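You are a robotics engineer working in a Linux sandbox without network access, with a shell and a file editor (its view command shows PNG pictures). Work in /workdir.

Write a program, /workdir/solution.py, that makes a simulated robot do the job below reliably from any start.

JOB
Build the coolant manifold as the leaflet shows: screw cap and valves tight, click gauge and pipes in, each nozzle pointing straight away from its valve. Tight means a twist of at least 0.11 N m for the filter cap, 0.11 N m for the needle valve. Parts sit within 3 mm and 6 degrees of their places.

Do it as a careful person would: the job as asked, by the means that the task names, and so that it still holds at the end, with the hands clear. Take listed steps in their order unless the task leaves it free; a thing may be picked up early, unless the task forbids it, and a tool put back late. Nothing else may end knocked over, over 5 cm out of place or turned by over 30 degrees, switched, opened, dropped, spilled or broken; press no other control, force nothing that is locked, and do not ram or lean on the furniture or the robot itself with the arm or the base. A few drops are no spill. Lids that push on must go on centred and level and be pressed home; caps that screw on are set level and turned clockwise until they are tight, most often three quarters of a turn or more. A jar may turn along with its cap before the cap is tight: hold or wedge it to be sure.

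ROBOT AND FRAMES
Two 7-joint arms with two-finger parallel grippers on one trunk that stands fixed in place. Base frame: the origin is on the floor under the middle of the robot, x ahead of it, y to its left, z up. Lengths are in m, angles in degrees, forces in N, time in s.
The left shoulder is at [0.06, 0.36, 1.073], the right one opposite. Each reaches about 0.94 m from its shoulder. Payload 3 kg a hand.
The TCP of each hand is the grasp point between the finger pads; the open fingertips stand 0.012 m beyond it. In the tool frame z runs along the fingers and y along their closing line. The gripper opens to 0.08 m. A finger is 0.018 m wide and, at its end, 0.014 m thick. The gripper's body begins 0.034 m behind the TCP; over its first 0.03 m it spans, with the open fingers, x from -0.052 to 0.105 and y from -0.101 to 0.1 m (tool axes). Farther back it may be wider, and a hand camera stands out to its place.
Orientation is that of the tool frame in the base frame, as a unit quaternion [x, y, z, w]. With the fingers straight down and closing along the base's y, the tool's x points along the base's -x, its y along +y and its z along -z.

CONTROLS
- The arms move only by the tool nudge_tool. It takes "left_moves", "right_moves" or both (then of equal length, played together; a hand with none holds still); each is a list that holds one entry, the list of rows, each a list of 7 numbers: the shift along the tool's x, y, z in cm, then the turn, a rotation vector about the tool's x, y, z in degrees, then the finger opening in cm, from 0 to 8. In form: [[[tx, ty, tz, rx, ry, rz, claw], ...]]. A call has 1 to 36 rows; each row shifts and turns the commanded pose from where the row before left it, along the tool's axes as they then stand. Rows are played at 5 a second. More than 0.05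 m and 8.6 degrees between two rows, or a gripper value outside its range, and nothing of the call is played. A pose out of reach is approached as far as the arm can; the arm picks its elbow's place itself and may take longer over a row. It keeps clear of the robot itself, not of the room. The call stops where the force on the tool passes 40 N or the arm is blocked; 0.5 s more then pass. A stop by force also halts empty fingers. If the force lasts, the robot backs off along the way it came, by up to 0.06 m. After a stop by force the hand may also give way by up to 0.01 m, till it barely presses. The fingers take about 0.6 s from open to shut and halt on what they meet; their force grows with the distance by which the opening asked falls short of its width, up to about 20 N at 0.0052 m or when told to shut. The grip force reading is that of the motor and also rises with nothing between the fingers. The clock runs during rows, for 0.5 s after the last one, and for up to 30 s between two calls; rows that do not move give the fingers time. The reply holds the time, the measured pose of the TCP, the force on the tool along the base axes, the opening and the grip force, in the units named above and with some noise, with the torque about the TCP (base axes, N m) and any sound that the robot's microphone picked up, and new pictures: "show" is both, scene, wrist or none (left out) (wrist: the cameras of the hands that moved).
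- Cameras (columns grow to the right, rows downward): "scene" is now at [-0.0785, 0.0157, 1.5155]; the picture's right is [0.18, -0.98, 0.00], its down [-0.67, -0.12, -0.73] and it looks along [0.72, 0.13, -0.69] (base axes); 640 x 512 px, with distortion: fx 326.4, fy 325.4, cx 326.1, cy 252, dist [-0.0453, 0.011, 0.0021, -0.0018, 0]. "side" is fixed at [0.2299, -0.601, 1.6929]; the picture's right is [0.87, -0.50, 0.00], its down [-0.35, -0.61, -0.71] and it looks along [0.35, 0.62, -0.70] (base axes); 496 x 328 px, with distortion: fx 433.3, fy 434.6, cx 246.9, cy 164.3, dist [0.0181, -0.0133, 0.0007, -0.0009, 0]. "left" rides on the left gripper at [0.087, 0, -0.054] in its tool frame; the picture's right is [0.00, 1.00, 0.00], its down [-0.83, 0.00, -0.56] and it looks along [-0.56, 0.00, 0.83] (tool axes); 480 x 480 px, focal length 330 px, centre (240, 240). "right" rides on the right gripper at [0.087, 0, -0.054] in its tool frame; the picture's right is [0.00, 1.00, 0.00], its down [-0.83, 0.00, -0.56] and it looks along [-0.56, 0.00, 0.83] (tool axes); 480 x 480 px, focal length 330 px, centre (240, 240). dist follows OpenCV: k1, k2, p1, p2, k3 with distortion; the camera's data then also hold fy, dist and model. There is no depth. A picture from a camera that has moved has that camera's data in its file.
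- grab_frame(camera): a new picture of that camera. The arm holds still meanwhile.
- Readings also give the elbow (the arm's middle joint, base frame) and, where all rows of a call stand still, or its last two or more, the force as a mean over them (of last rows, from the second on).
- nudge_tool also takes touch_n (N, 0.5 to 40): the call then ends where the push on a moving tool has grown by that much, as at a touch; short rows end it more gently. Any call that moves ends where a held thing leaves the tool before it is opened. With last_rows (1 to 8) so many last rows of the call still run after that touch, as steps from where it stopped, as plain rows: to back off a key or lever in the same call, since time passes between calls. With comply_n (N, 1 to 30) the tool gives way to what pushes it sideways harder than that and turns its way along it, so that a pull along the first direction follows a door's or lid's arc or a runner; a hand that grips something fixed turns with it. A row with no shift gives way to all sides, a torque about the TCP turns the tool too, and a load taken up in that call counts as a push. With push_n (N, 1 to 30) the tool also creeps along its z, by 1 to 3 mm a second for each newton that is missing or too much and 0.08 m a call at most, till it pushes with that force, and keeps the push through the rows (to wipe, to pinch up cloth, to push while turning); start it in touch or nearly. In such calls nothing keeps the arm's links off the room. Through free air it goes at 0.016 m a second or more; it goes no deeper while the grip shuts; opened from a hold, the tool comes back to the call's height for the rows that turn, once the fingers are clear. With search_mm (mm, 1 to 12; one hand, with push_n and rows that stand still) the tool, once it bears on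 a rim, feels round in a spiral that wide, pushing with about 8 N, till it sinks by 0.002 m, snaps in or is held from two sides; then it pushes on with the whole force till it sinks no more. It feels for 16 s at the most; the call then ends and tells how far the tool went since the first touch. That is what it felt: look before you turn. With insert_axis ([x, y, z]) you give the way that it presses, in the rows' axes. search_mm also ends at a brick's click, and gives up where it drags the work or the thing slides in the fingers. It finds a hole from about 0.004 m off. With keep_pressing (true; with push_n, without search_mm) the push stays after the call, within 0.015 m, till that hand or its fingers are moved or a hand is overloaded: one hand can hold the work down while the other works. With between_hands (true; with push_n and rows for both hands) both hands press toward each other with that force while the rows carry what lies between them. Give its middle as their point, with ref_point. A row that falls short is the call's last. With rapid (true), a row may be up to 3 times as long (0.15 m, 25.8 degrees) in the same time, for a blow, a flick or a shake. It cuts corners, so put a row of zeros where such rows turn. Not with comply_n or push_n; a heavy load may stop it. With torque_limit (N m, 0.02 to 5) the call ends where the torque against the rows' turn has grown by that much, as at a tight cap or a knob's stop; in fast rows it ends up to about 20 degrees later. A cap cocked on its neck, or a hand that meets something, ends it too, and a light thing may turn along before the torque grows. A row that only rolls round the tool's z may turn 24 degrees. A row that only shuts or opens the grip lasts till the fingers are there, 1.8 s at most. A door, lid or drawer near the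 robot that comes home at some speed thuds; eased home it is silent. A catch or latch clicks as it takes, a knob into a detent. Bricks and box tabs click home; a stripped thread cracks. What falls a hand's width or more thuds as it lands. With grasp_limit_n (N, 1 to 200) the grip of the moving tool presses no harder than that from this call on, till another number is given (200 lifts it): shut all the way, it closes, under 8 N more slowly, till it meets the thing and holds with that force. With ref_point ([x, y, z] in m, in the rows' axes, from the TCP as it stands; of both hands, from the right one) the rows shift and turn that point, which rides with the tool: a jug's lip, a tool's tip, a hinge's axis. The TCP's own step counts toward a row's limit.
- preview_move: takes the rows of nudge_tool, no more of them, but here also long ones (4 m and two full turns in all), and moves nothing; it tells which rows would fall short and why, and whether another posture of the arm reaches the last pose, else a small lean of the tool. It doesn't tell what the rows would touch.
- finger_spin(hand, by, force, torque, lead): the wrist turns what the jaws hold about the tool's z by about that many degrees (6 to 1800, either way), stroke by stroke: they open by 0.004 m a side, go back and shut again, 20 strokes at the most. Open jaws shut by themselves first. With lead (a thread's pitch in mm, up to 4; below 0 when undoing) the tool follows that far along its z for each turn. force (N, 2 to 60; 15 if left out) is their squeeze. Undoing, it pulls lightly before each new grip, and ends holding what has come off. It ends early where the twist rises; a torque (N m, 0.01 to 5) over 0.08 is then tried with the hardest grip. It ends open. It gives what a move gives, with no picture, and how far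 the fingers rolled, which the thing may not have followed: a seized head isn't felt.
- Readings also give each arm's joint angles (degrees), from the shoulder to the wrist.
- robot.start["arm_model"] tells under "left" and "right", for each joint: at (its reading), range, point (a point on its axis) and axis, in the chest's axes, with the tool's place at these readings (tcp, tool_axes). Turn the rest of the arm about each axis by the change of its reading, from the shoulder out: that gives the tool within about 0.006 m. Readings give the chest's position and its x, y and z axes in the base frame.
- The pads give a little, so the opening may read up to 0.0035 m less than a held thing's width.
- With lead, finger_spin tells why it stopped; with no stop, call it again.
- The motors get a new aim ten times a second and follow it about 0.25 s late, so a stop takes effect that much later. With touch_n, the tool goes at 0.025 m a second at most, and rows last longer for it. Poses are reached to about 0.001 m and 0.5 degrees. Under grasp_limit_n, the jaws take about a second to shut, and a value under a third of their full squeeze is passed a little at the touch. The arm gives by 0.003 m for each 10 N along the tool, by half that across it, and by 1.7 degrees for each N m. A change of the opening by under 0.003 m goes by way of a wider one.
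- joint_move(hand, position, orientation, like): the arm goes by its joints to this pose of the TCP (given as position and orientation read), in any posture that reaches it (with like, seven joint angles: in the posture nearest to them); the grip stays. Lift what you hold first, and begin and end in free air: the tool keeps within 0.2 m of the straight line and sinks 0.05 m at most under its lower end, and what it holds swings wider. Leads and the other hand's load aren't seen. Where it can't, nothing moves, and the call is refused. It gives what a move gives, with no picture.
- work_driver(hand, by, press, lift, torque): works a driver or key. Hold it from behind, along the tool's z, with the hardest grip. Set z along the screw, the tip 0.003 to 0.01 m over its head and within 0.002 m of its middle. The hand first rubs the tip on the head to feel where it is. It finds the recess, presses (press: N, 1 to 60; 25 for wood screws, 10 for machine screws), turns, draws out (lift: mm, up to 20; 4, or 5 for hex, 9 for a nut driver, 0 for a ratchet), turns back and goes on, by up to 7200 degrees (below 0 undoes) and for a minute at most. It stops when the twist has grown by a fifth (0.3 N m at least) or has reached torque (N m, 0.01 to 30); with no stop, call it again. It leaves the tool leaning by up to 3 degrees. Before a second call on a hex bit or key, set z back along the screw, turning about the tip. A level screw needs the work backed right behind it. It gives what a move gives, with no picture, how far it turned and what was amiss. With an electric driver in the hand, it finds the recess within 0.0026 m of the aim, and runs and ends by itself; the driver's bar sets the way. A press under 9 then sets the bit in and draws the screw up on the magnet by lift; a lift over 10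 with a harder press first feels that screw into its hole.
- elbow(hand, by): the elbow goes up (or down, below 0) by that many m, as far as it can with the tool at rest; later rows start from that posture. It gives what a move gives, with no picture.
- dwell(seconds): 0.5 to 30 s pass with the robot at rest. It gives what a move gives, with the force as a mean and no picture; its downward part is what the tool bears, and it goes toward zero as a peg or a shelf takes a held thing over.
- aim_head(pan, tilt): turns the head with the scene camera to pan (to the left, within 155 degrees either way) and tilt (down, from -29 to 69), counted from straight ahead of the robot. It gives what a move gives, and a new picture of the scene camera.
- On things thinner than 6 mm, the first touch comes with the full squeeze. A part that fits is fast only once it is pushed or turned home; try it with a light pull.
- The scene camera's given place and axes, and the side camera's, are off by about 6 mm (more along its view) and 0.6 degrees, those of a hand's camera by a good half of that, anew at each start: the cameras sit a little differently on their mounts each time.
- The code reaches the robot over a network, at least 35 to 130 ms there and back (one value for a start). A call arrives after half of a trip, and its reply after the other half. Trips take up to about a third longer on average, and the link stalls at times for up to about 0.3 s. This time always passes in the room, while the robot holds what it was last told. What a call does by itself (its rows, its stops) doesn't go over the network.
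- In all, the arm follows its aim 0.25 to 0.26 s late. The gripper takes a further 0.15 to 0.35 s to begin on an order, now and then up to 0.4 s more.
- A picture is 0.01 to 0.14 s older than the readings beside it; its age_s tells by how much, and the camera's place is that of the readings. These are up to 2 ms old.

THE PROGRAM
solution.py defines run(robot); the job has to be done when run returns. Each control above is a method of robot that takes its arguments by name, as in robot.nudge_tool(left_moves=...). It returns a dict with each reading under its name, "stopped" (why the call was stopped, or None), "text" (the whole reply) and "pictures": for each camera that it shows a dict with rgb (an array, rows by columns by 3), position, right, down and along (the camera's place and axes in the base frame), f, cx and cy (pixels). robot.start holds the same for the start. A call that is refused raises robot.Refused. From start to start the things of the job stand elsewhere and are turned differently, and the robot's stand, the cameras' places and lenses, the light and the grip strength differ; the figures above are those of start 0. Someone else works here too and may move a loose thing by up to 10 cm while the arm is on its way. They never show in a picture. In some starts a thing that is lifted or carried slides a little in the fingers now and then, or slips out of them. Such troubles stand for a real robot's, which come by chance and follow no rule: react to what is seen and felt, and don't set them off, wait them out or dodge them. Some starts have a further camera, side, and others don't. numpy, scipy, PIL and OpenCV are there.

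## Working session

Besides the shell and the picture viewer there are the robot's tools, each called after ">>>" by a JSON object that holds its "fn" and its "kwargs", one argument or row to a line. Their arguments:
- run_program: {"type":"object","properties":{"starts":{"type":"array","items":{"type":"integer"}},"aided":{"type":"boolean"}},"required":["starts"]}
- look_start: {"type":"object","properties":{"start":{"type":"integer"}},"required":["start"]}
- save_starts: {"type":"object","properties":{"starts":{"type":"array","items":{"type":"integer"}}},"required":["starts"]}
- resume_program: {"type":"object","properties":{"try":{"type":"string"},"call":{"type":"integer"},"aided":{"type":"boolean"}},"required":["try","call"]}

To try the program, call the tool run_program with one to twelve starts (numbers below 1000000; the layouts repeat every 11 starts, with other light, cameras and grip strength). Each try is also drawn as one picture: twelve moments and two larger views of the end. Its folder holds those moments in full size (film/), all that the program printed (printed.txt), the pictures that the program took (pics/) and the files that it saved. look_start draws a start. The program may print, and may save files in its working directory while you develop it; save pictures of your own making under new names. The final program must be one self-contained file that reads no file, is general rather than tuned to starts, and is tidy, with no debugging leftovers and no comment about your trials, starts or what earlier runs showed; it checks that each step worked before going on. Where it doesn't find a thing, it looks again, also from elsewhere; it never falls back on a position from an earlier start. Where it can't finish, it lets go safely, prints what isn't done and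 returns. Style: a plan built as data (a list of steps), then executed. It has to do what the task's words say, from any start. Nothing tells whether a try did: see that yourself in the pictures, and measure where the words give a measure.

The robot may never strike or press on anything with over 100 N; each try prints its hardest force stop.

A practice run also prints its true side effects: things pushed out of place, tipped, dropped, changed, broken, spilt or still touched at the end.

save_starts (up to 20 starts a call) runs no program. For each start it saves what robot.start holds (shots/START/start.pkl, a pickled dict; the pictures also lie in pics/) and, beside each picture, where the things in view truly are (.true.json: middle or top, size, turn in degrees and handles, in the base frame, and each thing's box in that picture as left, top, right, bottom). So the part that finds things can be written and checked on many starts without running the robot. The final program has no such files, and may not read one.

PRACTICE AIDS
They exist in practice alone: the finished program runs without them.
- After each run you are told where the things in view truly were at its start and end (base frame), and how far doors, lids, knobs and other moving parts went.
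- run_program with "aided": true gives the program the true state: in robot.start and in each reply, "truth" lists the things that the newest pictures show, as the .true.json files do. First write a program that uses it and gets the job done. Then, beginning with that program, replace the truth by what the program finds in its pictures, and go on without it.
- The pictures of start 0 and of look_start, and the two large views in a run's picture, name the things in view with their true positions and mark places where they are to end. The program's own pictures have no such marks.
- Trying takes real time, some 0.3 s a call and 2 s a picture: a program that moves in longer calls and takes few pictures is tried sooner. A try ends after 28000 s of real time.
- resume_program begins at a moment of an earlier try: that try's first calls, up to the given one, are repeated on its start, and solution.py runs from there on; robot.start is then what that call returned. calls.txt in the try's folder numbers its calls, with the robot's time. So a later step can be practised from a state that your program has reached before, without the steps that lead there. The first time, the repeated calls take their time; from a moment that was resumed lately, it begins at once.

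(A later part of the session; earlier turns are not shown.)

```bash
cd /workdir && cat src/00_head.py src/05_debug.py src/25_plan.py && cat src/50_build.py
```

```text
"""Builds the coolant manifold of the leaflet with two arms and their hand cameras.

Lengths are in metres and angles in degrees. A pose is a 4 x 4 matrix in the base frame.
"""
import itertools
import math
from collections import namedtuple

import cv2
import numpy as np
from scipy import ndimage
from scipy.optimize import least_squares
from scipy.spatial.transform import Rotation

MM = 0.001
AHEAD, LEFT, UP = np.eye(3)
TABLE_Z = 0.74
TABLE_SIZE = (0.70, 1.20)


class Setback(Exception):
    """A step did not work; the robot can look again and try once more."""


# ---------------------------------------------------------------- geometry

def unit(v):
    v = np.asarray(v, float)
    return v / np.maximum(np.linalg.norm(v, axis=-1, keepdims=True), 1e-12)


def wrap(angle):
    return (angle + 180.0) % 360.0 - 180.0


def ramp(value, low, high):
    return np.clip((value - low) / (high - low), 0.0, 1.0)


def heading(v):
    v = np.asarray(v)
    return np.degrees(np.arctan2(v[..., 1], v[..., 0]))


def toward(angle):
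    a = np.radians(angle)
    return np.stack([np.cos(a), np.sin(a), np.zeros_like(a)], -1)


def turn(axis, angle):
    """Rotation matrices about an axis, for one angle or many."""
    vector = np.radians(angle)[..., None] * np.asarray(axis, float)
    return Rotation.from_rotvec(vector.reshape(-1, 3)).as_matrix().reshape(vector.shape[:-1] + (3, 3))


def pose(place=(0, 0, 0), axes=np.eye(3)):
    place, axes = np.asarray(place, float), np.asarray(axes, float)
    out = np.zeros(np.broadcast_shapes(place.shape[:-1], axes.shape[:-2]) + (4, 4))
    out[..., :3, :3], out[..., :3, 3], out[..., 3, 3] = axes, place, 1
    return out


def inverse(frame):
    axes = np.swapaxes(frame[..., :3, :3], -1, -2)
    return pose(-(axes @ frame[..., :3, 3:])[..., 0], axes)


def carry(frame, points):
    """Points given in a frame (or in each of many), as seen from outside."""
    points = np.asarray(points, float)
    if points.ndim == 1:
        return frame[..., :3, :3] @ points + frame[..., :3, 3]
    return points @ np.swapaxes(frame[..., :3, :3], -1, -2) + frame[..., None, :3, 3]


def shifted(frame, shift):
    return pose(frame[..., :3, 3] + shift, frame[..., :3, :3])


def raised(frame, height):
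    return shifted(frame, UP * max(0.0, height - frame[2, 3]))


def combinations(*values):
    return [grid.ravel() for grid in np.meshgrid(*(np.asarray(v, float) for v in values), indexing="ij")]


def angle_between(a, b):
    return np.degrees(np.arccos(np.clip(np.sum(unit(a) * unit(b), -1), -1, 1)))


def swing(a, b):
    """The shortest rotation that takes direction a to direction b."""
    return turn(unit(np.cross(a, b)), angle_between(a, b))


def hand_axes(yaw, lean=0.0, lean_to=None):
    """Fingers down with the camera facing yaw, then leaning toward lean_to (or yaw)."""
    side = toward(np.asarray(yaw if lean_to is None else lean_to, float) - 90.0)
    return turn(side, np.asarray(lean, float)) @ turn(UP, np.asarray(yaw, float)) @ np.diag([-1.0, 1.0, -1.0])


def split_axes(axes):
    """The inverse of hand_axes: the lean as a rotation vector, and the yaw."""
    lean = swing(-UP, axes[:3, 2])
    return Rotation.from_matrix(lean).as_rotvec(), float(heading(-(lean.T @ axes[:3, 0])))


import pickle as _pickle, time as _time
_T0 = _time.time()
def log(*items):
    out = []
    for i in items:
        if isinstance(i, np.ndarray) and i.shape == (4, 4):
            out.append("[%.1f %.1f %.1f y%.1f t%.1f]" % (*(i[:3, 3] * 1000), heading(i[:3, 0]), angle_between(i[:3, 2], UP)))
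        elif isinstance(i, (float, np.floating)): out.append("%.3g" % i)
        elif isinstance(i, np.ndarray): out.append(str(i.round(4).tolist()))
        else: out.append(" ".join(str(i).split()))
    with open("log.txt", "a") as f: f.write("%4d %s\n" % (_time.time() - _T0, " ".join(out)))
def dump(tag, arm, part, frame, view):
    with open("dump.pkl", "ab") as f:
        _pickle.dump(dict(tag=tag, side=arm.side, kind=part.kind.name, frame=frame, tool=view.tool, given=view.given, mount=arm.mount, gap=view.gap, sunk=part.sunk), f)


# ---------------------------------------------------------------- the leaflet's steps

# hole: its place on the block. rim: the height above the table at which a part that is off centre catches.
# rest, home: the height of the part's foot when it is let down and when it is fast (all in mm).
# facing: where the part's x has to point on the block. lead: the thread's pitch in mm.
Step = namedtuple("Step", "title part hole rim rest home fastening facing lead")

PLAN = [
    Step("put the strainer into the neck", STRAINER, (-90, 0), 38, 6, 6, "drop", None, None),
    Step("screw the filter cap on", CAP, (-90, 0), 38, 35, 30.2, "screw", None, 1.5),
    Step("screw the first valve in", VALVE, (3, 18), 30, 24, 20, "screw", None, 1.0),
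    Step("screw the second valve in", VALVE, (50, 18), 30, 24, 20, "screw", None, 1.0),
    Step("screw the third valve in", VALVE, (97, 18), 30, 24, 20, "screw", None, 1.0),
    Step("click the gauge in", GAUGE, (-40, 0), 30, 19, 18, "click", 0, None),
    Step("click the short pipe in", SHORT, (3, -18), 30, 11, 10, "click", -90, None),
    Step("click the middle pipe in", MIDDLE, (50, -18), 30, 11, 10, "click", -90, None),
    Step("click the tall pipe in", TALL, (97, -18), 30, 11, 10, "click", -90, None),
]
TWIST = 0.14


def seat(step, height, facing=None):
    """The part's frame on the block."""
    return pose(np.array([*step.hole, height]) * MM, turn(UP, (step.facing or 0.0) if facing is None else facing))


# ---------------------------------------------------------------- building

HOVER = 45 * MM


def between_pads(frame, kind, sure):
    """A part's frame on the tool once the pads have centred it and squared it up."""
    if abs(frame[1, 2]) > 0.5:
        return frame
    z = unit(frame[:3, 2] * [1, 0, 1])
    x = frame[:3, 0] * ([1, 0, 1] if kind.bent and sure else 1)
    x = unit(x - z * (x @ z))
    axes = np.column_stack([x, np.cross(z, x), z])
    touch = UP * inverse(frame)[2, 3]
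    return pose(carry(frame, touch) * [1, 0, 1] - axes @ touch, axes)


class Builder(Scout):
    """Does the steps of the plan."""

    def __init__(self, robot):
        super().__init__(robot)
        self.served = []

    # ---- the hand's small moves

    def feel(self, arm, goal, force, step=2.5 * MM):
        """Goes straight to a pose unless it touches something; tells whether it did."""
        stopped = arm.play(arm.rows([goal], step) + arm.still(1), touch_n=force)
        log("feel", str(stopped)[:20], arm.force)
        if stopped and "as much as was asked" not in stopped:
            raise Setback("the %s arm stopped: %s" % (arm.side, stopped))
        return bool(stopped)

    def press(self, arm, force, seconds, **options):
        arm.play(arm.still(round(5 * seconds)), push_n=force, insert_axis=(-UP @ arm.tool[:3, :3]).tolist(), **options)
        log("press", arm.reply["stopped"], arm.force, arm.heard)

    def close_on(self, arm, tool, width, slack=2.5 * MM):
        """Comes down to a pose with the fingers open and shuts them on something of a known width."""
        arm.settle(raised(tool, arm.tool[2, 3]), 1.2 * MM)
        if self.feel(arm, shifted(tool, 1.5 * MM * UP), 5, 4 * MM):
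            raise Setback("the fingers met something on their way down")
        arm.settle(tool)
        if abs(arm.grip(0) - width) > slack:
            raise Setback("the fingers closed to %.1f mm instead of %.1f" % (arm.width / MM, width / MM))

    def let_go(self, arm, play=3.5 * MM, rise=HOVER):
        self.held = None
        arm.grip(arm.width + 2 * play)
        arm.move(shifted(arm.tool, rise * UP), step=0.012)

    # ---- the block

    def grip_block(self, grasp):
        arm, block = grasp.arm, self.bench.block
        on_block = inverse(block.frame) @ grasp.tool
        arm.opening = OPEN
        self.go(arm, shifted(grasp.tool, 0.06 * UP))
        if not self.see_block([arm.look()]):
            raise Setback("the block is not where it was")
        self.close_on(arm, block.frame @ on_block, grasp.width, 3 * MM if grasp.sure else 9 * MM)
        self.held = Held(arm, block, inverse(arm.tool) @ block.frame, grasp.width)

    def release_block(self):
        arm = self.held.arm
        if lowest((arm.tool @ self.held.frame)[None], BLOCK.box)[0] > 1 * MM:
            self.feel(arm, shifted(arm.tool, (TABLE_Z - 4 * MM - (arm.tool @ self.held.frame)[2, 3]) * UP), 7, 1.5 * MM)
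        frame = arm.tool @ self.held.frame
        self.bench.set_block(pose(frame[:3, 3] * [1, 1, 0] + TABLE_Z * UP, turn(UP, heading(frame[:3, 0]))))
        self.let_go(arm, 0.01, 0.06)

    def place_block(self, steps):
        """Sees to it that the block lies where the hands can work on it."""
        bench = self.bench
        goals = bench.block_goals(steps)
        carry_plan = None if goals and goals[0][0] is bench.block.frame else bench.plan_carry(goals)
        staying = [served for frame, served, _ in goals if frame is bench.block.frame]
        if carry_plan:
            grasp, goal, served = carry_plan
            arm = grasp.arm
            log("carry", grasp.cost, goal, grasp.tool, served)
            self.grip_block(grasp)
            arm.move(shifted(arm.tool, BLOCK_LIFT * UP), step=3 * MM)
            log("lifted", arm.force, arm.reply[arm.side + "_ft_torque"])
            self.go(arm, shifted(goal, BLOCK_LIFT * UP), bench.mounted(), step=0.02)
            self.release_block()
            self.served = steps[:served]
            self.find_block()
        elif staying:
            self.served = steps[:staying[0]]
        else:
            pull = bench.plan_pull()
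            if not pull:
                raise Setback("there is no way to bring the block within reach")
            grasp, goal = pull
            log("pull", grasp.cost, goal, grasp.tool)
            self.grip_block(grasp)
            grasp.arm.move(shifted(grasp.arm.tool, goal[:3, 3] - grasp.tool[:3, 3]), step=6 * MM)
            self.release_block()
            self.find_block()

    # ---- the parts

    def choose_grasp(self, part, step):
        """A grasp that goes straight to the seat if there is one, else one that gets the part nearer to it."""
        bench = self.bench
        direct = [grasp for grasp in bench.grasps(part) if grasp.sure or step.facing is None]
        plan = bench.transfer(part, direct, bench.seat_frames(step))
        if not part.step and (not plan or plan[0] > 9):
            grasps = bench.grasps(part, spare=True)
            other = bench.transfer(part, grasps, bench.seat_frames(step, True))
            plan = other if other and (not plan or other[0] + 4 < plan[0]) else plan
            for frames in () if plan else bench.table_frames(part, step):
                plan = plan or bench.transfer(part, grasps, frames)
        return plan and plan[1]

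    def take(self, part, step):
        """Measures a part from two sides and picks it up."""
        grasp = self.choose_grasp(part, step)
        if not grasp:
            self.served = []
            raise Setback("there is no way to take the %s" % part.kind.name)
        arm, kind, planned, tool = grasp.arm, part.kind, part.frame, grasp.tool
        if len(self.sightings[arm]) < 2:
            self.calibrate(arm, 0.17)
        views = self.look_at(part.middle, 0.24 if kind.bent else 0.19, 1, arm, unlike=(tool @ CAMERA_MOUNT)[:3, 2])
        for hovering in (False, True):
            if hovering:
                arm.opening = grasp.opening
                self.go(arm, shifted(tool, HOVER * UP))
                views.append(arm.look())
            if views and not self.see_part(part, views):
                return self.find_part(part)
            axis = 0 if abs(planned[2, 2]) > 0.95 else 2
            turned = wrap(heading(part.frame[:3, axis]) - heading(planned[:3, axis]))
            spin = turn(UP, turned if axis or kind.bent else 0.0)
            grip = carry(inverse(planned), carry(grasp.tool, 4 * MM * UP))
            tool = pose(carry(part.frame, grip) - 4 * MM * spin @ grasp.tool[:3, 2], spin @ grasp.tool[:3, :3])
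            tool = shifted(tool, UP * max(0.0, 1.5 * MM - lowest(tool[None], hand_boxes(grasp.opening))[0]))
            if np.linalg.norm(tool[:3, 3] - grasp.tool[:3, 3]) > 8 * MM or abs(turned) > 15:
                return None
        log("grasp", grasp.cost, arm.side, lean_of(tool), grasp.sure, grasp.width)
        self.close_on(arm, tool, grasp.width)
        view, shape = arm.look(), kind.shape.above(part.sunk)
        in_hand = between_pads(inverse(view.tool) @ part.frame, kind, grasp.sure)
        axes = np.column_stack([unit(np.cross(view.tool[:3, 1], UP)), view.tool[:3, 1], UP])
        frame, quality = fit_shape(shape, view.tool @ in_hand, [view], [0.6, 0.2, 0.1, 0, 0.2, 2 * kind.bent], (2, 1, 0.7), axes, grip)
        log("closed", quality, arm.width, arm.reply[arm.side + "_grip_force"], ((frame - view.tool @ in_hand)[:3, 3] @ axes / MM).round(1), angle_between(frame[:3, 0], (view.tool @ in_hand)[:3, 0]))
        dump("closed", arm, part, in_hand, view)
        if part.step and self.feel(arm, shifted(arm.tool, 5 * MM * UP), 3, 1 * MM):
            part.fast = True
            return self.let_go(arm)
        self.held = Held(arm, part, inverse(view.tool) @ frame, arm.width, grasp.sure, shape, quality)
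        rise = part.sunk + 15 * MM
        part.step, part.sunk = None, 0.0
        return arm.move(shifted(arm.tool, rise * UP), step=6 * MM)

    def tool_for(self, frame):
        return frame @ inverse(self.held.frame)

    def put(self, step):
        """Brings the held part to its seat, or, where that can't be done, to a better place on the table."""
        bench, held = self.bench, self.held
        for any_facing in (False, True) if held.sure or step.facing is None else (True,):
            frames = bench.seat_frames(step, any_facing)
            cost = bench.put_costs(held.arm, held.thing, held.frame, held.width, frames)
            cost += 0.3 * angle_between((frames @ inverse(held.frame))[:, :3, 0], held.arm.tool[:3, 0]) / 180
            if np.isfinite(cost.min()):
                facing = heading((inverse(bench.block.frame) @ frames[cost.argmin()])[:3, 0])
                return self.insert(step, facing, not any_facing)
        return self.set_down(step)

    def set_down(self, step):
        arm, part, in_hand, width = self.held[:4]
        for frames in self.bench.table_frames(part, step):
            cost = self.bench.put_costs(arm, part, in_hand, width, shifted(frames, 2 * MM * UP))
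            if np.isfinite(cost.min()):
                frame = frames[cost.argmin()]
                log("set down", frame)
                self.go(arm, self.tool_for(shifted(frame, 20 * MM * UP)))
                self.see_held(arm.look())
                arm.settle(self.tool_for(shifted(frame, 6 * MM * UP)))
                self.feel(arm, self.tool_for(shifted(frame, -3 * MM * UP)), 1.5, 0.7 * MM)
                part.frame = frame
                return self.let_go(arm, 6 * MM)
        raise Setback("there is no place to put the %s" % part.kind.name)

    def insert(self, step, facing, for_good):
        """Lets the held part down into its hole and, if it is held right for that, makes it fast."""
        bench = self.bench
        arm, part = self.held[:2]
        clear = 20 + (54 if step.part is CAP else step.rim)

        def above(height):
            return self.tool_for(bench.block.frame @ seat(step, height, facing))

        def foot():
            return ((arm.tool @ self.held.frame)[2, 3] - TABLE_Z) / MM

        self.go(arm, above(clear), step=0.025)
        view, planned = arm.look(), above(0)
        self.see_held(view)
        if not self.see_block([view]):
            return self.find_block()
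        if np.linalg.norm((above(0) - planned)[:2, 3]) > 10 * MM:
            return None
        arm.heard = ""
        arm.settle(above(clear - 14), 0.4 * MM)
        self.feel(arm, above(step.rest + (-4 if for_good else 1.5)), 3, 1.5 * MM)
        log("down", foot())
        if for_good and step.rest + 1.5 < foot() < step.rim - 1.5:
            self.press(arm, 7, 3)
        if foot() > step.rest + (1.8 if for_good else 4):
            self.press(arm, 8 if for_good else 2, 2, search_mm=4)
            log("searched", foot(), arm.reply["text"].split("first touch")[-1][:30])
        for force in (10, 16):
            if for_good and step.fastening == "click" and "snap" not in arm.heard and foot() < step.rest + 4:
                self.press(arm, force, 2)
        log("in", foot(), arm.heard)
        if foot() > step.rest + 4 and "snap" not in arm.heard:
            arm.move(shifted(arm.tool, (clear - foot()) * MM * UP), step=5 * MM)
            raise Setback("the %s doesn't go into its hole" % part.kind.name)
        part.step, part.fast = step, step.fastening == "drop" or "snap" in arm.heard
        self.seat_part(part, step.home if part.fast else step.rest, facing)
        if step.fastening == "screw" and lean_of(arm.tool) < 3:
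            self.held = None
            return self.spin(arm, part)
        return self.let_go(arm)

    def seat_part(self, part, height, facing=None):
        part.frame = self.bench.block.frame @ seat(part.step, height, facing)
        part.sunk = max(0.0, (38 if part.kind is STRAINER else 30) - height) * MM

    def screw(self, part):
        """Takes a part that sits on its thread with the hand upright, and screws it tight."""
        bench, kind = self.bench, part.kind
        tools = pose(carry(part.frame, kind.grip) + 4 * MM * UP, hand_axes(np.arange(0, 360, 15.0)))
        opening = kind.width + 12 * MM
        costs = np.array([bench.rate(arm, tools, opening, bench.obstacles(part), HOVER) + 0.5 * (arm is not self.busy) for arm in bench.arms])
        if not np.isfinite(costs.min()):
            self.served = []
            raise Setback("the %s is out of reach for screwing" % kind.name)
        side, index = np.unravel_index(costs.argmin(), costs.shape)
        arm, on_block = bench.arms[side], inverse(bench.block.frame) @ tools[index]
        arm.opening = opening
        self.go(arm, shifted(tools[index], HOVER * UP))
        if not self.see_block([arm.look()]):
            return self.find_block()
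        self.close_on(arm, bench.block.frame @ on_block, kind.width)
        return self.spin(arm, part)

    def spin(self, arm, part):
        step = part.step
        for _ in range(3):
            reply = arm.note(self.robot.finger_spin(hand=arm.side, by=1800, force=15, torque=TWIST, lead=step.lead))
            log("spin", reply["stopped"], reply.get("fingers rolled"), reply.get("strokes"), arm.tool[:3, 3], arm.width, arm.heard)
            if reply["stopped"]:
                break
        arm.opening = arm.width
        part.fast = "torque asked for" in str(reply["stopped"])
        self.seat_part(part, step.home if part.fast else step.rest)
        self.let_go(arm, 2 * MM)

    def check(self, part):
        """Looks whether a part sits at its place, and notes how it does sit."""
        bench, step = self.bench, part.step
        views = self.look_at(part.middle, 0.21, 1, self.busy, off_plumb=40.0)
        if not self.see_block(views, without=part):
            self.find_block()
            views = self.look_at(part.middle, 0.21, 1, off_plumb=40.0)
            self.see_block(views, without=part)
        frame, quality = fit_shape(part.kind.shape.above(part.sunk), part.frame, views, [0.3, 0.3, 4, 0, 0, 10 * part.kind.bent], (5, 3, 2, 1, 1))
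        log("check", quality, frame, part.frame)
        dump("check", self.busy, part, part.frame, views[0])
        if quality < GOOD_FIT:
            part.fast = False
            return self.find_part(part)
        part.frame = read_dial(frame, views) if part.kind is GAUGE else frame
        off = inverse(bench.block.frame @ seat(step, step.home)) @ part.frame
        log("off", off[2, 3], heading(off[:3, 0]))
        if off[2, 3] > 2.5 * MM:
            part.fast = False
        return None

    def part_for(self, step):
        bench = self.bench
        if self.held:
            return self.held.thing
        own = [part for part in bench.parts if part.step is step]
        loose = [part for part in bench.parts if part.kind is step.part and not part.step]
        hole = carry(bench.block.frame, seat(step, 0)[:3, 3])
        return (own or sorted(loose, key=lambda part: 9 if part.frame is None else np.linalg.norm(part.middle - hole)))[0]

    def advance(self, step):
        """Does the next thing that a step needs; tells whether the step is done."""
        part = self.part_for(step)
        if self.held:
            self.put(step)
        elif part.frame is None:
            self.find_part(part)
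        elif step not in self.served:
            self.place_block(PLAN[PLAN.index(step):])
        elif part.step and step.fastening == "screw":
            self.screw(part)
        else:
            self.take(part, step)
        if part.step and not self.held:
            self.check(part)
        return part.step is step and part.fast

    def recover(self):
        """After a setback: notes what is still in the hand, frees the hand if it is empty, and finds the block."""
        arm = self.busy
        if not arm:
            return
        held = self.held
        arm.grip(0 if held else arm.opening)
        if held and held.thing is self.bench.block:
            self.release_block()
        elif not held or arm.width < held.width - 4 * MM:
            self.let_go(arm, 5 * MM if not held else 0.0)
            if held:
                held.thing.frame = arm.tool @ held.frame
                self.find_part(held.thing)
        self.find_block()

    def do(self, step):
        setbacks = 0
        for _ in range(30):
            try:
                if setbacks < 0:
                    setbacks = -setbacks
                    self.recover()
                if self.advance(step):
                    return True
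            except (Setback, self.robot.Refused) as trouble:
                print("  setback: %s" % str(trouble).split(";")[0][:110])
                log("SETBACK", trouble)
                setbacks = -abs(setbacks) - 1
                if setbacks < -4:
                    break
        return False


def run(robot):
    builder = Builder(robot)
    builder.survey()
    for number, step in enumerate(PLAN):
        if not builder.do(step):
            print("Not done: " + "; ".join(step.title for step in PLAN[number:]))
            break
        log("Done: " + step.title)
    if builder.busy:
        builder.park(builder.busy)
```

```bash
cd /workdir && cat src/15_shapes.py src/20_view.py
```

```text
# ---------------------------------------------------------------- what the things look like

HUES = {"red": (-3, 16), "copper": (-37, 16), "brass": (-74, 18), "blue": (122, 30)}
COLOURS = list(HUES) + ["white", "steel"]
WHITE = COLOURS.index("white")


class Shape:
    """Round rods of one colour each, and the outline of a flat top with its holes.

    A rod is a row of its two ends, its radius and its colour. A mark is a row of a point on an
    outline and the direction to its brighter side.
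    """

    def __init__(self, rods=(), marks=()):
        self.rods = np.array(rods, float).reshape(-1, 8)
        self.marks = np.array(marks, float).reshape(-1, 6)
        self.ends = self.rods[:, :6].reshape(-1, 2, 3)
        self.radius, self.colour = self.rods[:, 6], self.rods[:, 7].astype(int)
        self.length = np.linalg.norm(self.ends[:, 1] - self.ends[:, 0], axis=1)
        self.axis = unit(self.ends[:, 1] - self.ends[:, 0])

    def __add__(self, other):
        return Shape(np.vstack([self.rods, other.rods]), np.vstack([self.marks, other.marks]))

    def placed(self, frame):
        return Shape(np.hstack([carry(frame, self.ends).reshape(-1, 6), self.rods[:, 6:]]),
                     np.hstack([carry(frame, self.marks[:, :3]), self.marks[:, 3:] @ frame[:3, :3].T]))

    def above(self, height):
        """What shows of an upright shape that is sunk to this height."""
        rods = self.rods[self.ends[:, :, 2].max(1) > height + 0.1 * MM].copy()
        rods[:, 2] = np.maximum(rods[:, 2], height)
        return Shape(rods)

    def rims(self, spacing):
        """Points round the ends of the rods, each with its tangent and its rod."""
        rows = [np.zeros((0, 7))]
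        for index, (ends, axis, radius) in enumerate(zip(self.ends, self.axis, self.radius)):
            count = int(np.clip(2 * np.pi * radius / spacing, 8, 90))
            spokes = toward(np.arange(count) * 360.0 / count) @ swing(UP + 1e-6 * AHEAD, axis).T
            rows += [np.c_[end + radius * spokes, np.cross(axis, spokes), [index] * count] for end in ends]
        return np.vstack(rows)

    def flanks(self, eye, spacing):
        """Likewise the lines along which an eye's rays graze the rods."""
        rows = [np.zeros((0, 7))]
        for index, (ends, axis, radius) in enumerate(zip(self.ends, self.axis, self.radius)):
            off = eye - ends[0] - axis * (axis @ (eye - ends[0]))
            near = min(1.0, radius / np.linalg.norm(off))
            count = max(1, round(self.length[index] / spacing * np.linalg.norm(off) / np.linalg.norm(eye - ends[0])))
            line = ends[0] + (np.arange(count)[:, None] + 0.5) / count * (ends[1] - ends[0])
            for side in (-1, 1):
                spoke = near * unit(off) + side * math.sqrt(1 - near * near) * np.cross(axis, unit(off))
                rows.append(np.c_[line + radius * spoke, [axis] * count, [index] * count])
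        return np.vstack(rows)

    def cast(self, eye, rays):
        """The first rod that each ray meets, or -1."""
        if not len(self.rods):
            return np.full(len(rays), -1)
        start = eye - self.ends[:, 0]
        height, climb = np.sum(start * self.axis, 1), rays @ self.axis.T + 1e-9
        a = np.maximum(1 - climb ** 2, 1e-9)
        b = rays @ start.T - height * climb
        square = b * b - a * (np.sum(start * start, 1) - height ** 2 - self.radius ** 2)
        root = np.sqrt(np.maximum(square, 0))
        caps = np.stack([-height / climb, (self.length - height) / climb])
        enter, leave = np.maximum((-b - root) / a, caps.min(0)), np.minimum((-b + root) / a, caps.max(0))
        hit = (square > 0) & (enter < leave) & (enter > 0)
        return np.where(hit.any(1), np.where(hit, enter, np.inf).argmin(1), -1)

    def skin(self, spacing=5 * MM):
        """Points all over the rods, for keeping clear of them."""
        rims = self.rims(spacing)
        points = [self.ends.reshape(-1, 3)]
        for index, length in enumerate(self.length):
            low, high = np.split(rims[rims[:, 6] == index, :3], 2)
            points += [low + share * (high - low) for share in np.linspace(0, 1, 2 + int(length / (2 * spacing)))]
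        return np.vstack(points)


def rod(start, end, diameter, colour):
    return [*np.multiply(start, MM), *np.multiply(end, MM), diameter / 2 * MM, COLOURS.index(colour)]


def stack(*layers):
    """Rods on one upright axis, each given as bottom, top, diameter (in mm) and colour."""
    return Shape([rod((0, 0, low), (0, 0, high), diameter, colour) for low, high, diameter, colour in layers])


def pipe_shape(height):
    """A stem with a collar, a bend toward x, and the nozzle."""
    arm, bend = height - 5.6, 18.0
    arc = [(bend * (1 - math.cos(a)), 0, arm - bend * (1 - math.sin(a))) for a in np.linspace(0, math.pi / 2, 6)]
    way = [(0, 0, 30.5)] + arc + [(38, 0, arm)]
    nozzle = ((38, 43.5, 11.2), (43.5, 50, 7), (50, 53.5, 5.4))
    return (stack((0, 20.5, 7.5, "copper"), (20.5, 30.5, 13.2, "brass"))
            + Shape([rod(a, b, 7.5, "copper") for a, b in zip(way, way[1:])])
            + Shape([rod((a, 0, arm), (b, 0, arm), diameter, "brass") for a, b, diameter in nozzle]))


def hole_marks(place, diameter):
    spokes = toward(np.arange(0, 360, 15.0))
    return Shape(marks=np.hstack([place + spokes * diameter / 2, spokes]))


def plate_marks(size):
    rows = []
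    for across, along in ((0, 1), (1, 0)):
        for spot in np.arange(-size[along] / 2 + 8 * MM, size[along] / 2 - 6 * MM, 6 * MM):
            for side in (-1, 1):
                normal = np.eye(3)[across] * side
                rows.append([*(normal * size[across] / 2 + np.eye(3)[along] * spot + UP * size[2]), *-normal])
    return Shape(marks=rows)


class Part:
    """A kind of part. Its frame lies at the middle of its foot, z up its axis.

    rests tells for each tilt at which it can rest on the table which of its rods catches the eye.
    grip is the point where the pads take it, and width is the opening that then reads (in mm).
    spare lists other holds for when it lies: a point, the axis of the closing line, and the width.
    """

    def __init__(self, name, shape, rests, grip, width, spare):
        self.name, self.shape, self.grip, self.width = name, shape, np.multiply(grip, MM), width * MM
        self.spare = [(np.multiply(point, MM), axis, across * MM) for point, axis, across in spare]
        self.points = shape.skin()
        self.box = np.array([self.points.min(0), self.points.max(0)])
        self.bent = "pipe" in name
        self.rests = [(pose([0, 0, TABLE_Z - (self.points @ turn(AHEAD, tilt)[2]).min()], turn(AHEAD, tilt)), key)
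                      for tilt, key in rests.items()]


class Plate:
    """A kind of flat, bright thing. Its frame lies on the table under its middle."""

    def __init__(self, name, size, on_top=Shape(), beside=Shape()):
        self.name, self.size = name, np.array(size) * MM
        self.shape = plate_marks(self.size) + on_top
        xs, ys = (np.linspace(-half, half, int(half / (4 * MM))) for half in self.size[:2] / 2)
        top = np.stack(np.meshgrid(xs, ys, self.size[2:]), -1).reshape(-1, 3)
        self.points = np.vstack([top, plate_marks(self.size * [1, 1, 0.5]).marks[:, :3], (on_top + beside).skin()])
        self.box = np.array([self.points.min(0) * [1, 1, 0], self.points.max(0)])


VALVE = Part("needle valve", stack((0, 11, 9.6, "brass"), (11, 19.2, 16.8, "brass"), (19.2, 23.8, 7, "steel"),
                                   (23.8, 35.9, 21.4, "red"), (35.9, 36.8, 18.8, "red")),
             {0: 3, 82: 3, 180: 3}, (0, 0, 27.5), 20.1, [((0, 0, 11), 0, 15.6), ((0, 0, 18.4), 2, 36.3)])
GAUGE = Part("pressure gauge", stack((0, 1.7, 5, "brass"), (1.7, 13.5, 6.6, "brass"), (13.5, 35, 15.4, "brass"),
                                     (35, 50.6, 39.8, "steel"), (50.6, 51.9, 38.4, "white")),
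             {0: 4, 64: 2, 90: 2, 180: 2}, (0, 0, 42.5), 39.2, [((0, 0, 20), 0, 14.4), ((0, 0, 26), 2, 51.5)])
STRAINER = Part("gauze strainer", stack((0, 4.6, 21.2, "white"), (4.6, 42.2, 22.3, "steel"),
                                        (42.2, 46.5, 22.4, "white"), (46.5, 47.8, 19.6, "white")),
                {0: 2, 90: 1}, (0, 0, 42), 21.6, [((0, 0, 24), 0, 21.6), ((0, 0, 6), 0, 21.6), ((0, 0, 24), 2, 47.4)])
CAP = Part("filter cap", stack((0, 7, 38.6, "blue"), (7, 29.6, 39.6, "blue"), (29.6, 31.6, 35, "blue")),
           {0: 1, 90: 1}, (0, 0, 16), 37.6, [((0, 0, 5), 0, 37.6), ((0, 0, 16), 2, 31.2)])
SHORT, MIDDLE, TALL = (Part(name + " nozzle pipe", pipe_shape(height), {90: 1, -90: 1}, (4, 0, height - 13), 7.2,
                            [((0, 0, 42), 0, 7.2), ((0, 0, 8), 0, 7.2), ((27, 0, height - 5.6), 2, 7.2)])
                       for name, height in (("short", 76), ("middle", 100), ("tall", 126)))

BLOCK_BALANCE = -2.0
BLOCK = Plate("manifold block", (230, 64, 30), Shape([rod((-90, 0, 30), (-90, 0, 37.5), 29, "brass")]),
              Shape([rod((-115, 0, 15), (-146, 0, 15), 15, "brass")]))
PIPE_HOLDER = Plate("pipe holder", (170, 70, 27))
VALVE_HOLDER = Plate("valve holder", (200, 60, 20))
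HOLES = {(x, y): hole_marks(np.array([x, y, 29.3]) * MM, 10.5 * MM if y > 0 else 8.6 * MM)
         for x, y in [(-40, 0)] + [(x, y) for x in (3, 50, 97) for y in (18, -18)]}


DIAL_GREEN, DIAL_RED = 64.0, -25.0


# ---------------------------------------------------------------- pictures

class View:
    """One picture with its camera. A hand camera's place follows the arm's calibration."""

    def __init__(self, picture, arm=None):
        u, _, v = np.linalg.svd(np.array([picture["right"], picture["down"], picture["along"]], float).T)
        self.given = pose(picture["position"], u @ v)
        self.focal = np.array([picture["f"], picture.get("fy", picture["f"])], float)
        self.middle = np.array([picture["cx"], picture["cy"]], float)
        self.distortion = picture.get("dist")
        self.arm = arm
        self.load = Shape()
        if arm:
            self.tool, self.gap = pose(arm.tool[:3, 3], (self.given @ inverse(CAMERA_MOUNT))[:3, :3]), arm.width
        logs = np.log(cv2.GaussianBlur(np.asarray(picture["rgb"]).astype(np.float32), (0, 0), 0.6) + 12)
        red, blue = (tint - np.median(tint) for tint in (logs[..., 0] - logs[..., 1], logs[..., 2] - logs[..., 1]))
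        hue, chroma = np.degrees(np.arctan2(blue, red)), np.hypot(red, blue)
        self.grey = logs.mean(2)
        self.tone = np.dstack([self.grey, red, blue])
        self.maps = [ramp(chroma, 0.1, 0.55) * ramp(half - abs(wrap(hue - mid)), -4, 4) for mid, half in HUES.values()]
        self.maps.append(ramp(self.grey - np.percentile(self.grey, 35), 0.1, 0.9) * ramp(chroma, 0.3, 0.15))
        self.tints = np.dstack(self.maps[:WHITE])

    @property
    def camera(self):
        return self.tool @ self.arm.mount if self.arm else self.given

    def project(self, points, camera=None):
        camera = self.camera if camera is None else camera
        seen = (np.asarray(points) - camera[:3, 3]) @ camera[:3, :3]
        flat = seen[..., :2] / np.maximum(seen[..., 2:], 1e-3)
        if self.distortion is not None:
            k1, k2, p1, p2, _ = self.distortion
            x, y = np.clip(flat[..., 0], -2, 2), np.clip(flat[..., 1], -2, 2)
            r2 = x * x + y * y
            gain = 1 + k1 * r2 + k2 * r2 * r2
            flat = np.stack([x * gain + 2 * p1 * x * y + p2 * (r2 + 2 * x * x),
                             y * gain + p1 * (r2 + 2 * y * y) + 2 * p2 * x * y], -1)
        return flat * self.focal + self.middle

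    def rays(self, pixels):
        flat = (pixels - self.middle) / self.focal
        return unit(np.concatenate([flat, np.ones_like(flat[..., :1])], -1)) @ self.camera[:3, :3].T

    def sees(self, points):
        """Whether points lie in the picture, and not behind a finger or what the fingers hold."""
        pixels = self.project(points)
        seen = np.all((pixels > 3) & (pixels < np.array(self.grey.shape[::-1]) - 4), -1)
        if self.arm:
            eye = self.arm.mount[:3, 3]
            way = (points - self.tool[:3, 3]) @ self.tool[:3, :3] - eye
            for face in (10 * MM, -10 * MM):
                share = (face - eye[0]) / np.minimum(way[..., 0], -1e-6)
                aside, deep = abs(eye[1] + share * way[..., 1]) - self.gap / 2, eye[2] + share * way[..., 2]
                finger = (aside > (1.5 if self.gap < 0.06 else -3) * MM) & (aside < np.maximum(17 * MM, 6 * MM - deep))
                seen &= ~((share < 1) & finger & (deep < 15 * MM))
        if len(self.load.rods):
            seen &= self.load.cast(self.camera[:3, 3], self.rays(pixels.reshape(-1, 2))).reshape(seen.shape) < 0
        return seen


def sample(image, pixels):
    """The image's values at any array of pixel positions, interpolated."""
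    flat = np.clip(pixels.reshape(-1, 2), -9, 9999)
    grid = np.zeros((len(flat) // 512 + 1, 512, 2), np.float32)
    grid.reshape(-1, 2)[:len(flat)] = flat
    values = cv2.remap(image, grid, None, cv2.INTER_LINEAR, borderMode=cv2.BORDER_REPLICATE)
    return values.reshape((-1,) + image.shape[2:])[:len(flat)].reshape(pixels.shape[:-1] + image.shape[2:])


def blend(views, colour, points):
    """How well points show a colour, as a mean over the views that see them, the nearer ones first."""
    total, weight = 0.0, 1e-9
    for view in views:
        share = view.sees(points) / np.sum((points - view.camera[:3, 3]) ** 2, -1)
        total, weight = total + share * sample(view.maps[colour], view.project(points)), weight + share
    return total / weight


# ---------------------------------------------------------------- fitting a shape to the edges in pictures

def match_edges(shape, frame, view, reach):
    """The shape's edges in view, and where within reach the picture shows each of them and how clearly."""
    shape, eye = shape.placed(frame), view.camera[:3, 3]
    pixel = np.linalg.norm(frame[:3, 3] - eye) / view.focal[0]
    marks = np.c_[shape.marks[:, :3], np.cross(UP, shape.marks[:, 3:]), np.full(len(shape.marks), -1)]
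    edges = np.vstack([shape.rims(3 * pixel), shape.flanks(eye, 3 * pixel), marks])
    edges = edges[view.sees(edges[:, :3])]
    points, owner = edges[:, :3], edges[:, 6].astype(int)
    pixels = view.project(points)
    normal = unit(view.project(points + 0.1 * MM * edges[:, 3:6]) - pixels)[:, ::-1] * [-1, 1]
    front, back = (shape.cast(eye, view.rays(pixels + side * normal)) for side in (1.2, -1.2))
    colours = np.append(shape.colour, -1)
    keep = np.where(owner < 0, (front < 0) & (back < 0),
                    ((front == owner) | (back == owner)) & (colours[front] != colours[back]))
    points, owner, pixels, normal = points[keep], owner[keep], pixels[keep], normal[keep]
    tint = (colours[front[keep], None] == np.arange(WHITE)) * 1.0 - (colours[back[keep], None] == np.arange(WHITE))
    span = max(2.5, reach / pixel)
    offsets = np.arange(-math.ceil(span) - 1, math.ceil(span) + 1.1, 0.5)
    line = pixels[:, None] + offsets[:, None] * normal[:, None]
    light = np.exp(sample(view.grey, line))
    shade = 3 * ndimage.gaussian_filter1d(light / light.mean(1, keepdims=True), 1.0, order=1, mode="nearest")
    hue = 2 * ndimage.gaussian_filter1d(np.sum(sample(view.tints, line) * tint[:, None], 2), 1.0, order=1, mode="nearest")
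    rise = np.where(tint.any(1)[:, None], hue, np.where(owner[:, None] < 0, shade, abs(shade)))
    crest = (rise[:, 1:-1] >= rise[:, :-2]) & (rise[:, 1:-1] > rise[:, 2:])
    merit = np.sqrt(np.maximum(rise[:, 1:-1], 0)) * crest * np.exp(-(offsets[1:-1] / span) ** 2)
    rows, best = np.arange(len(rise)), merit.argmax(1) + 1
    before, top, after = (rise[rows, best + step] for step in (-1, 0, 1))
    offset = offsets[best] + 0.25 * np.clip((after - before) / np.maximum(2 * top - before - after, 1e-6), -1, 1)
    clear = ramp(top, 0.03, 0.13) * (merit.max(1) > 0)
    return carry(inverse(frame), points), pixels + offset[:, None] * normal, normal, clear


def fit_shape(shape, frame, views, freedom, reaches=(4, 2, 1), axes=np.eye(3), pivot=(0, 0, 0)):
    """Moves a shape onto its edges. Returns its frame and the share of its edges that are there.

    freedom says how far it is likely to be off, in mm along the axes and in degrees about them.
    """
    free = np.flatnonzero(freedom)
    scale = np.multiply(freedom, [MM] * 3 + [math.pi / 180] * 3)[free]
    start, centre = frame, carry(frame, pivot)

    def moved(guess):
        change = np.zeros(6)
        change[free] = guess * scale
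        spin = Rotation.from_rotvec(axes @ change[3:]).as_matrix()
        return pose(centre + axes @ change[:3] - spin @ centre, spin) @ start

    def misses(guess):
        frame = moved(guess)
        return np.concatenate([np.sum((view.project(carry(frame, points)) - pixels) * normal, 1)
                               for view, (points, pixels, normal, _) in zip(views, matches)])

    guess = np.zeros(len(free))
    for reach in reaches:
        matches = [match_edges(shape, moved(guess), view, reach * MM) for view in views]
        clear = np.concatenate([match[3] for match in matches])
        if clear.sum() < 8:
            return start, 0.0
        miss = misses(guess)
        jacobian = np.stack([misses(guess + 1e-3 * step) - miss for step in np.eye(len(free))], 1) / 1e-3
        step = np.zeros(len(free))
        for slack in np.array([2.0, 1.2, 0.7, 0.5, 0.4, 0.4]) * max(1.5, reach):
            weight = clear / (1 + ((miss + jacobian @ step) / slack) ** 2) ** 2 * min(4.0, 200 / clear.sum())
            step = -np.linalg.solve(jacobian.T * weight @ jacobian + np.eye(len(free)), jacobian.T * weight @ miss + guess)
        guess = guess + step
    slack = np.concatenate([np.full(len(match[3]), max(1.2, 0.7 * MM * view.focal[0] / np.linalg.norm(view.camera[:3, 3] - centre)))
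                            for view, match in zip(views, matches)])
    return moved(guess), float(np.sum(clear * np.exp(-(misses(guess) / slack) ** 2)) / (len(clear) + 4))


# ---------------------------------------------------------------- finding things

class Patch:
    """A level grid of places to search, given by its middle frame and its half sizes."""

    def __init__(self, frame, halves, cell=2.5 * MM):
        self.frame, self.cell = frame, cell
        xs, ys = (np.arange(-half, half, cell) for half in halves)
        self.places = carry(frame, np.stack(np.meshgrid(xs, ys, [0.0], indexing="ij"), -1)[:, :, 0])

    def at(self, height):
        return self.places * [1, 1, 0] + height * UP

    def contrast(self, image, halves, band, yaw=None):
        """The image just inside an outline, less the image just outside; the outline is round without a yaw."""
        count = int((np.hypot(*halves) + band) / self.cell) + 1
        spots = np.stack(np.mgrid[-count:count + 1, -count:count + 1], -1) * self.cell
        if yaw is None:
            out = np.linalg.norm(spots, axis=-1) - halves[0]
        else:
            out = np.max(abs(spots @ (self.frame[:3, :3].T @ turn(UP, yaw))[:2, :2]) - halves, -1)
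        inside, outside = (ramp(band / 2 - abs(out + side * band / 2), -self.cell / 2, self.cell / 2) for side in (1, -1))
        return cv2.filter2D(np.float32(image), -1, inside / inside.sum() - outside / outside.sum(),
                            borderType=cv2.BORDER_CONSTANT)

    def peaks(self, score, apart, count, least):
        top = (score == ndimage.maximum_filter(score, int(apart / self.cell) * 2 + 1)) & (score > least)
        return [tuple(spot) for spot in np.argwhere(top)[np.argsort(-score[top])[:count]]]

    def rectangles(self, image, size, band, yaws, count):
        """The frames of the brightest rectangles of a size."""
        best, best_yaw = np.full(image.shape, -np.inf), np.zeros(image.shape)
        for yaw in yaws:
            score = self.contrast(image, np.array(size[:2]) / 2, band, yaw)
            best_yaw[score > best] = yaw
            best = np.maximum(best, score)
        return [pose(self.at(TABLE_Z)[spot], turn(UP, best_yaw[spot])) for spot in self.peaks(best, 0.03, count, 0.12)]


def find_table(view):
    """The frame of the table top's middle, x pointing away, and points on the leaflet that stands on it."""
    patch = Patch(pose([0.6, 0, TABLE_Z]), (1.1, 1.4), 8 * MM)
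    tone = sample(cv2.blur(view.tone, (3, 3)), view.project(patch.places))
    column, row = view.middle.astype(int)
    tone -= np.median(view.tone[row - 35:row + 35, column - 110:column + 110], (0, 1))
    alike = np.exp(-np.sum((tone / [0.25, 0.05, 0.05]) ** 2, -1)) * view.sees(patch.places)
    found = patch.rectangles(alike, TABLE_SIZE, 0.05, np.arange(-80, 80.1, 1.0), 1)
    if not found:
        raise Setback("the table is not in sight")
    local = carry(inverse(found[0]), patch.places)[..., :2]
    bright = np.all(abs(local) < np.array(TABLE_SIZE) / 2 - 0.02, -1) & (tone[..., 0] > 0.35)
    sheets, count = ndimage.label(ndimage.binary_opening(ndimage.binary_fill_holes(bright),
                                                         np.hypot(*np.mgrid[-7:8, -7:8]) < 7.3))
    at_back = np.bincount(sheets[(local[..., 0] > 0.1) & (abs(local[..., 1]) < 0.4)], minlength=count + 2)[1:]
    if not at_back.any():
        return found[0], np.zeros((0, 3))
    hull = cv2.convexHull(np.float32(patch.places[sheets == at_back.argmax() + 1][:, :2]))[:, 0]
    outline = np.vstack([np.linspace(a, b, 2 + int(np.linalg.norm(b - a) / 0.01)) for a, b in zip(hull, np.roll(hull, 1, 0))])
    return found[0], np.c_[outline, np.full(len(outline), TABLE_Z)]


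def near_views(views, place, count=3):
    views = [view for view in views if view.sees(place)]
    return sorted(views, key=lambda view: np.linalg.norm(view.camera[:3, 3] - place))[:count]


def find_plates(plate, shape, views, patch):
    """Places where a plate may lie, each with the share of its edges that are there, the best first."""
    image = blend(views, WHITE, patch.at(TABLE_Z + plate.size[2]))
    found = []
    for frame in patch.rectangles(image, plate.size, 8 * MM, np.arange(0, 180, 3.0), 4):
        for flip in (0, 180) if plate is BLOCK else (0,):
            for view in near_views(views, carry(frame, UP * plate.size[2]), 2):
                found.append(fit_shape(shape, frame @ pose(axes=turn(UP, flip)), [view], [20, 20, 0, 0, 0, 8], (8, 5, 3, 2, 1)))
    return sorted(found, key=lambda hit: -hit[1])


def best_turned(shape, frames, views):
    """Of many frames, the one in which the rods lie best on their colours."""
    along = sum(blend(views, min(colour, WHITE), carry(frames, np.linspace(*ends, 7)[1:-1])).mean(1) * length
                for ends, colour, length in zip(shape.ends, shape.colour, shape.length))
    return frames[np.argmax(along)]


def find_parts(part, views, patch, rests, count=5):
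    """Likewise for a part that rests in one of the given ways."""
    found = []
    for rest, key in rests:
        middle, radius = part.shape.ends[key].mean(0), part.shape.radius[key]
        places = patch.at(carry(rest, middle)[2])
        score = patch.contrast(blend(views, min(part.shape.colour[key], WHITE), places), [radius * 1.1, 0], radius)
        lying = abs(rest[2, 2]) < 0.99
        for spot in patch.peaks(score, radius, count, 0.1):
            near = near_views(views, places[spot])
            if near:
                turns = pose(places[spot], turn(UP, np.arange(0, 360 if lying else 1, 5.0)))
                frame = best_turned(part.shape, turns @ shifted(rest, -carry(rest, middle)), near)
                found.append(fit_shape(part.shape, frame, near, [8, 8, 0, 0, 0, 15 * lying], (5, 3, 2, 1), pivot=middle))
    return sorted(found, key=lambda hit: -hit[1])


def find_pipes(kinds, holder, views):
    """The frame and quality of each kind of pipe, in whichever of the holder's holes it stands."""
    fits = {}
    for kind, x in itertools.product(kinds, (-55, 0, 55)):
        shape = kind.shape.above(20 * MM)
        frames = holder @ pose(np.array([x, 0, 6]) * MM, turn(UP, np.arange(0, 360, 4.0)))
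        fits[kind, x] = fit_shape(shape, best_turned(shape, frames, views), views, [4, 4, 0.5, 0.5, 0.5, 8], (5, 3, 2, 1, 1))
    holes = max(itertools.permutations((-55, 0, 55), len(kinds)), key=lambda xs: sum(fits[pair][1] for pair in zip(kinds, xs)))
    return [fits[pair] for pair in zip(kinds, holes)]


def sight_block(shape, frame, view):
    """Points of the block and their pixels, free of the camera's calibration; None if it isn't clear."""
    frame, _ = fit_shape(shape, frame, [view], [20, 20, 0, 0, 0, 8], (8, 5, 3, 2))
    frame, quality = fit_shape(shape, frame, [view], [8, 8, 8, 2, 2, 2], (2, 1, 1))
    points = np.array([(x, y, 30) for x, y in [*HOLES, (-90, 0)]]) * MM
    points = points[view.sees(carry(frame, points))]
    return (view, points, view.project(carry(frame, points))) if quality > 0.5 and len(points) > 4 else None


def fit_mount(groups):
    """The hand camera's true mount, from groups of sightings with the block at rest in each group."""
    def mount(guess):
        return CAMERA_MOUNT @ pose(guess[:3] * 3 * MM, Rotation.from_rotvec(np.radians(guess[3:6] * 0.4)).as_matrix())

    def misses(guess):
        out = [guess[:6]]
        for (frame, sightings), (x, y, yaw) in zip(groups, guess[6:].reshape(-1, 3)):
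            frame = frame @ pose([x * MM, y * MM, 0], turn(UP, yaw))
            out += [(view.project(carry(frame, points), view.tool @ mount(guess)) - pixels).ravel() / 0.3
                    for view, points, pixels in sightings]
        return np.concatenate(out)

    result = least_squares(misses, np.zeros(6 + 3 * len(groups)), loss="soft_l1", f_scale=2)
    return mount(result.x), 0.3 * np.sqrt(np.mean(result.fun[6:] ** 2))


def read_dial(frame, views):
    """The gauge's frame turned to its dial, which the green and the red arc of the scale give away."""
    angles = np.arange(0, 360, 1.0)
    ring = toward(angles)[:, None] * np.linspace(10, 15, 6)[:, None] * MM + GAUGE.box[1, 2] * UP
    tint = sum(sample(view.tone, view.project(carry(frame, ring)))[..., 1].mean(1) for view in views)
    arcs = [ramp(20 - abs(wrap(angles - yaw - DIAL_RED)), -3, 3) - ramp(45 - abs(wrap(angles - yaw - DIAL_GREEN)), -3, 3)
            for yaw in angles]
    return frame @ pose(axes=turn(UP, angles[np.argmax(np.array(arcs) @ (tint - tint.mean()))]))
```

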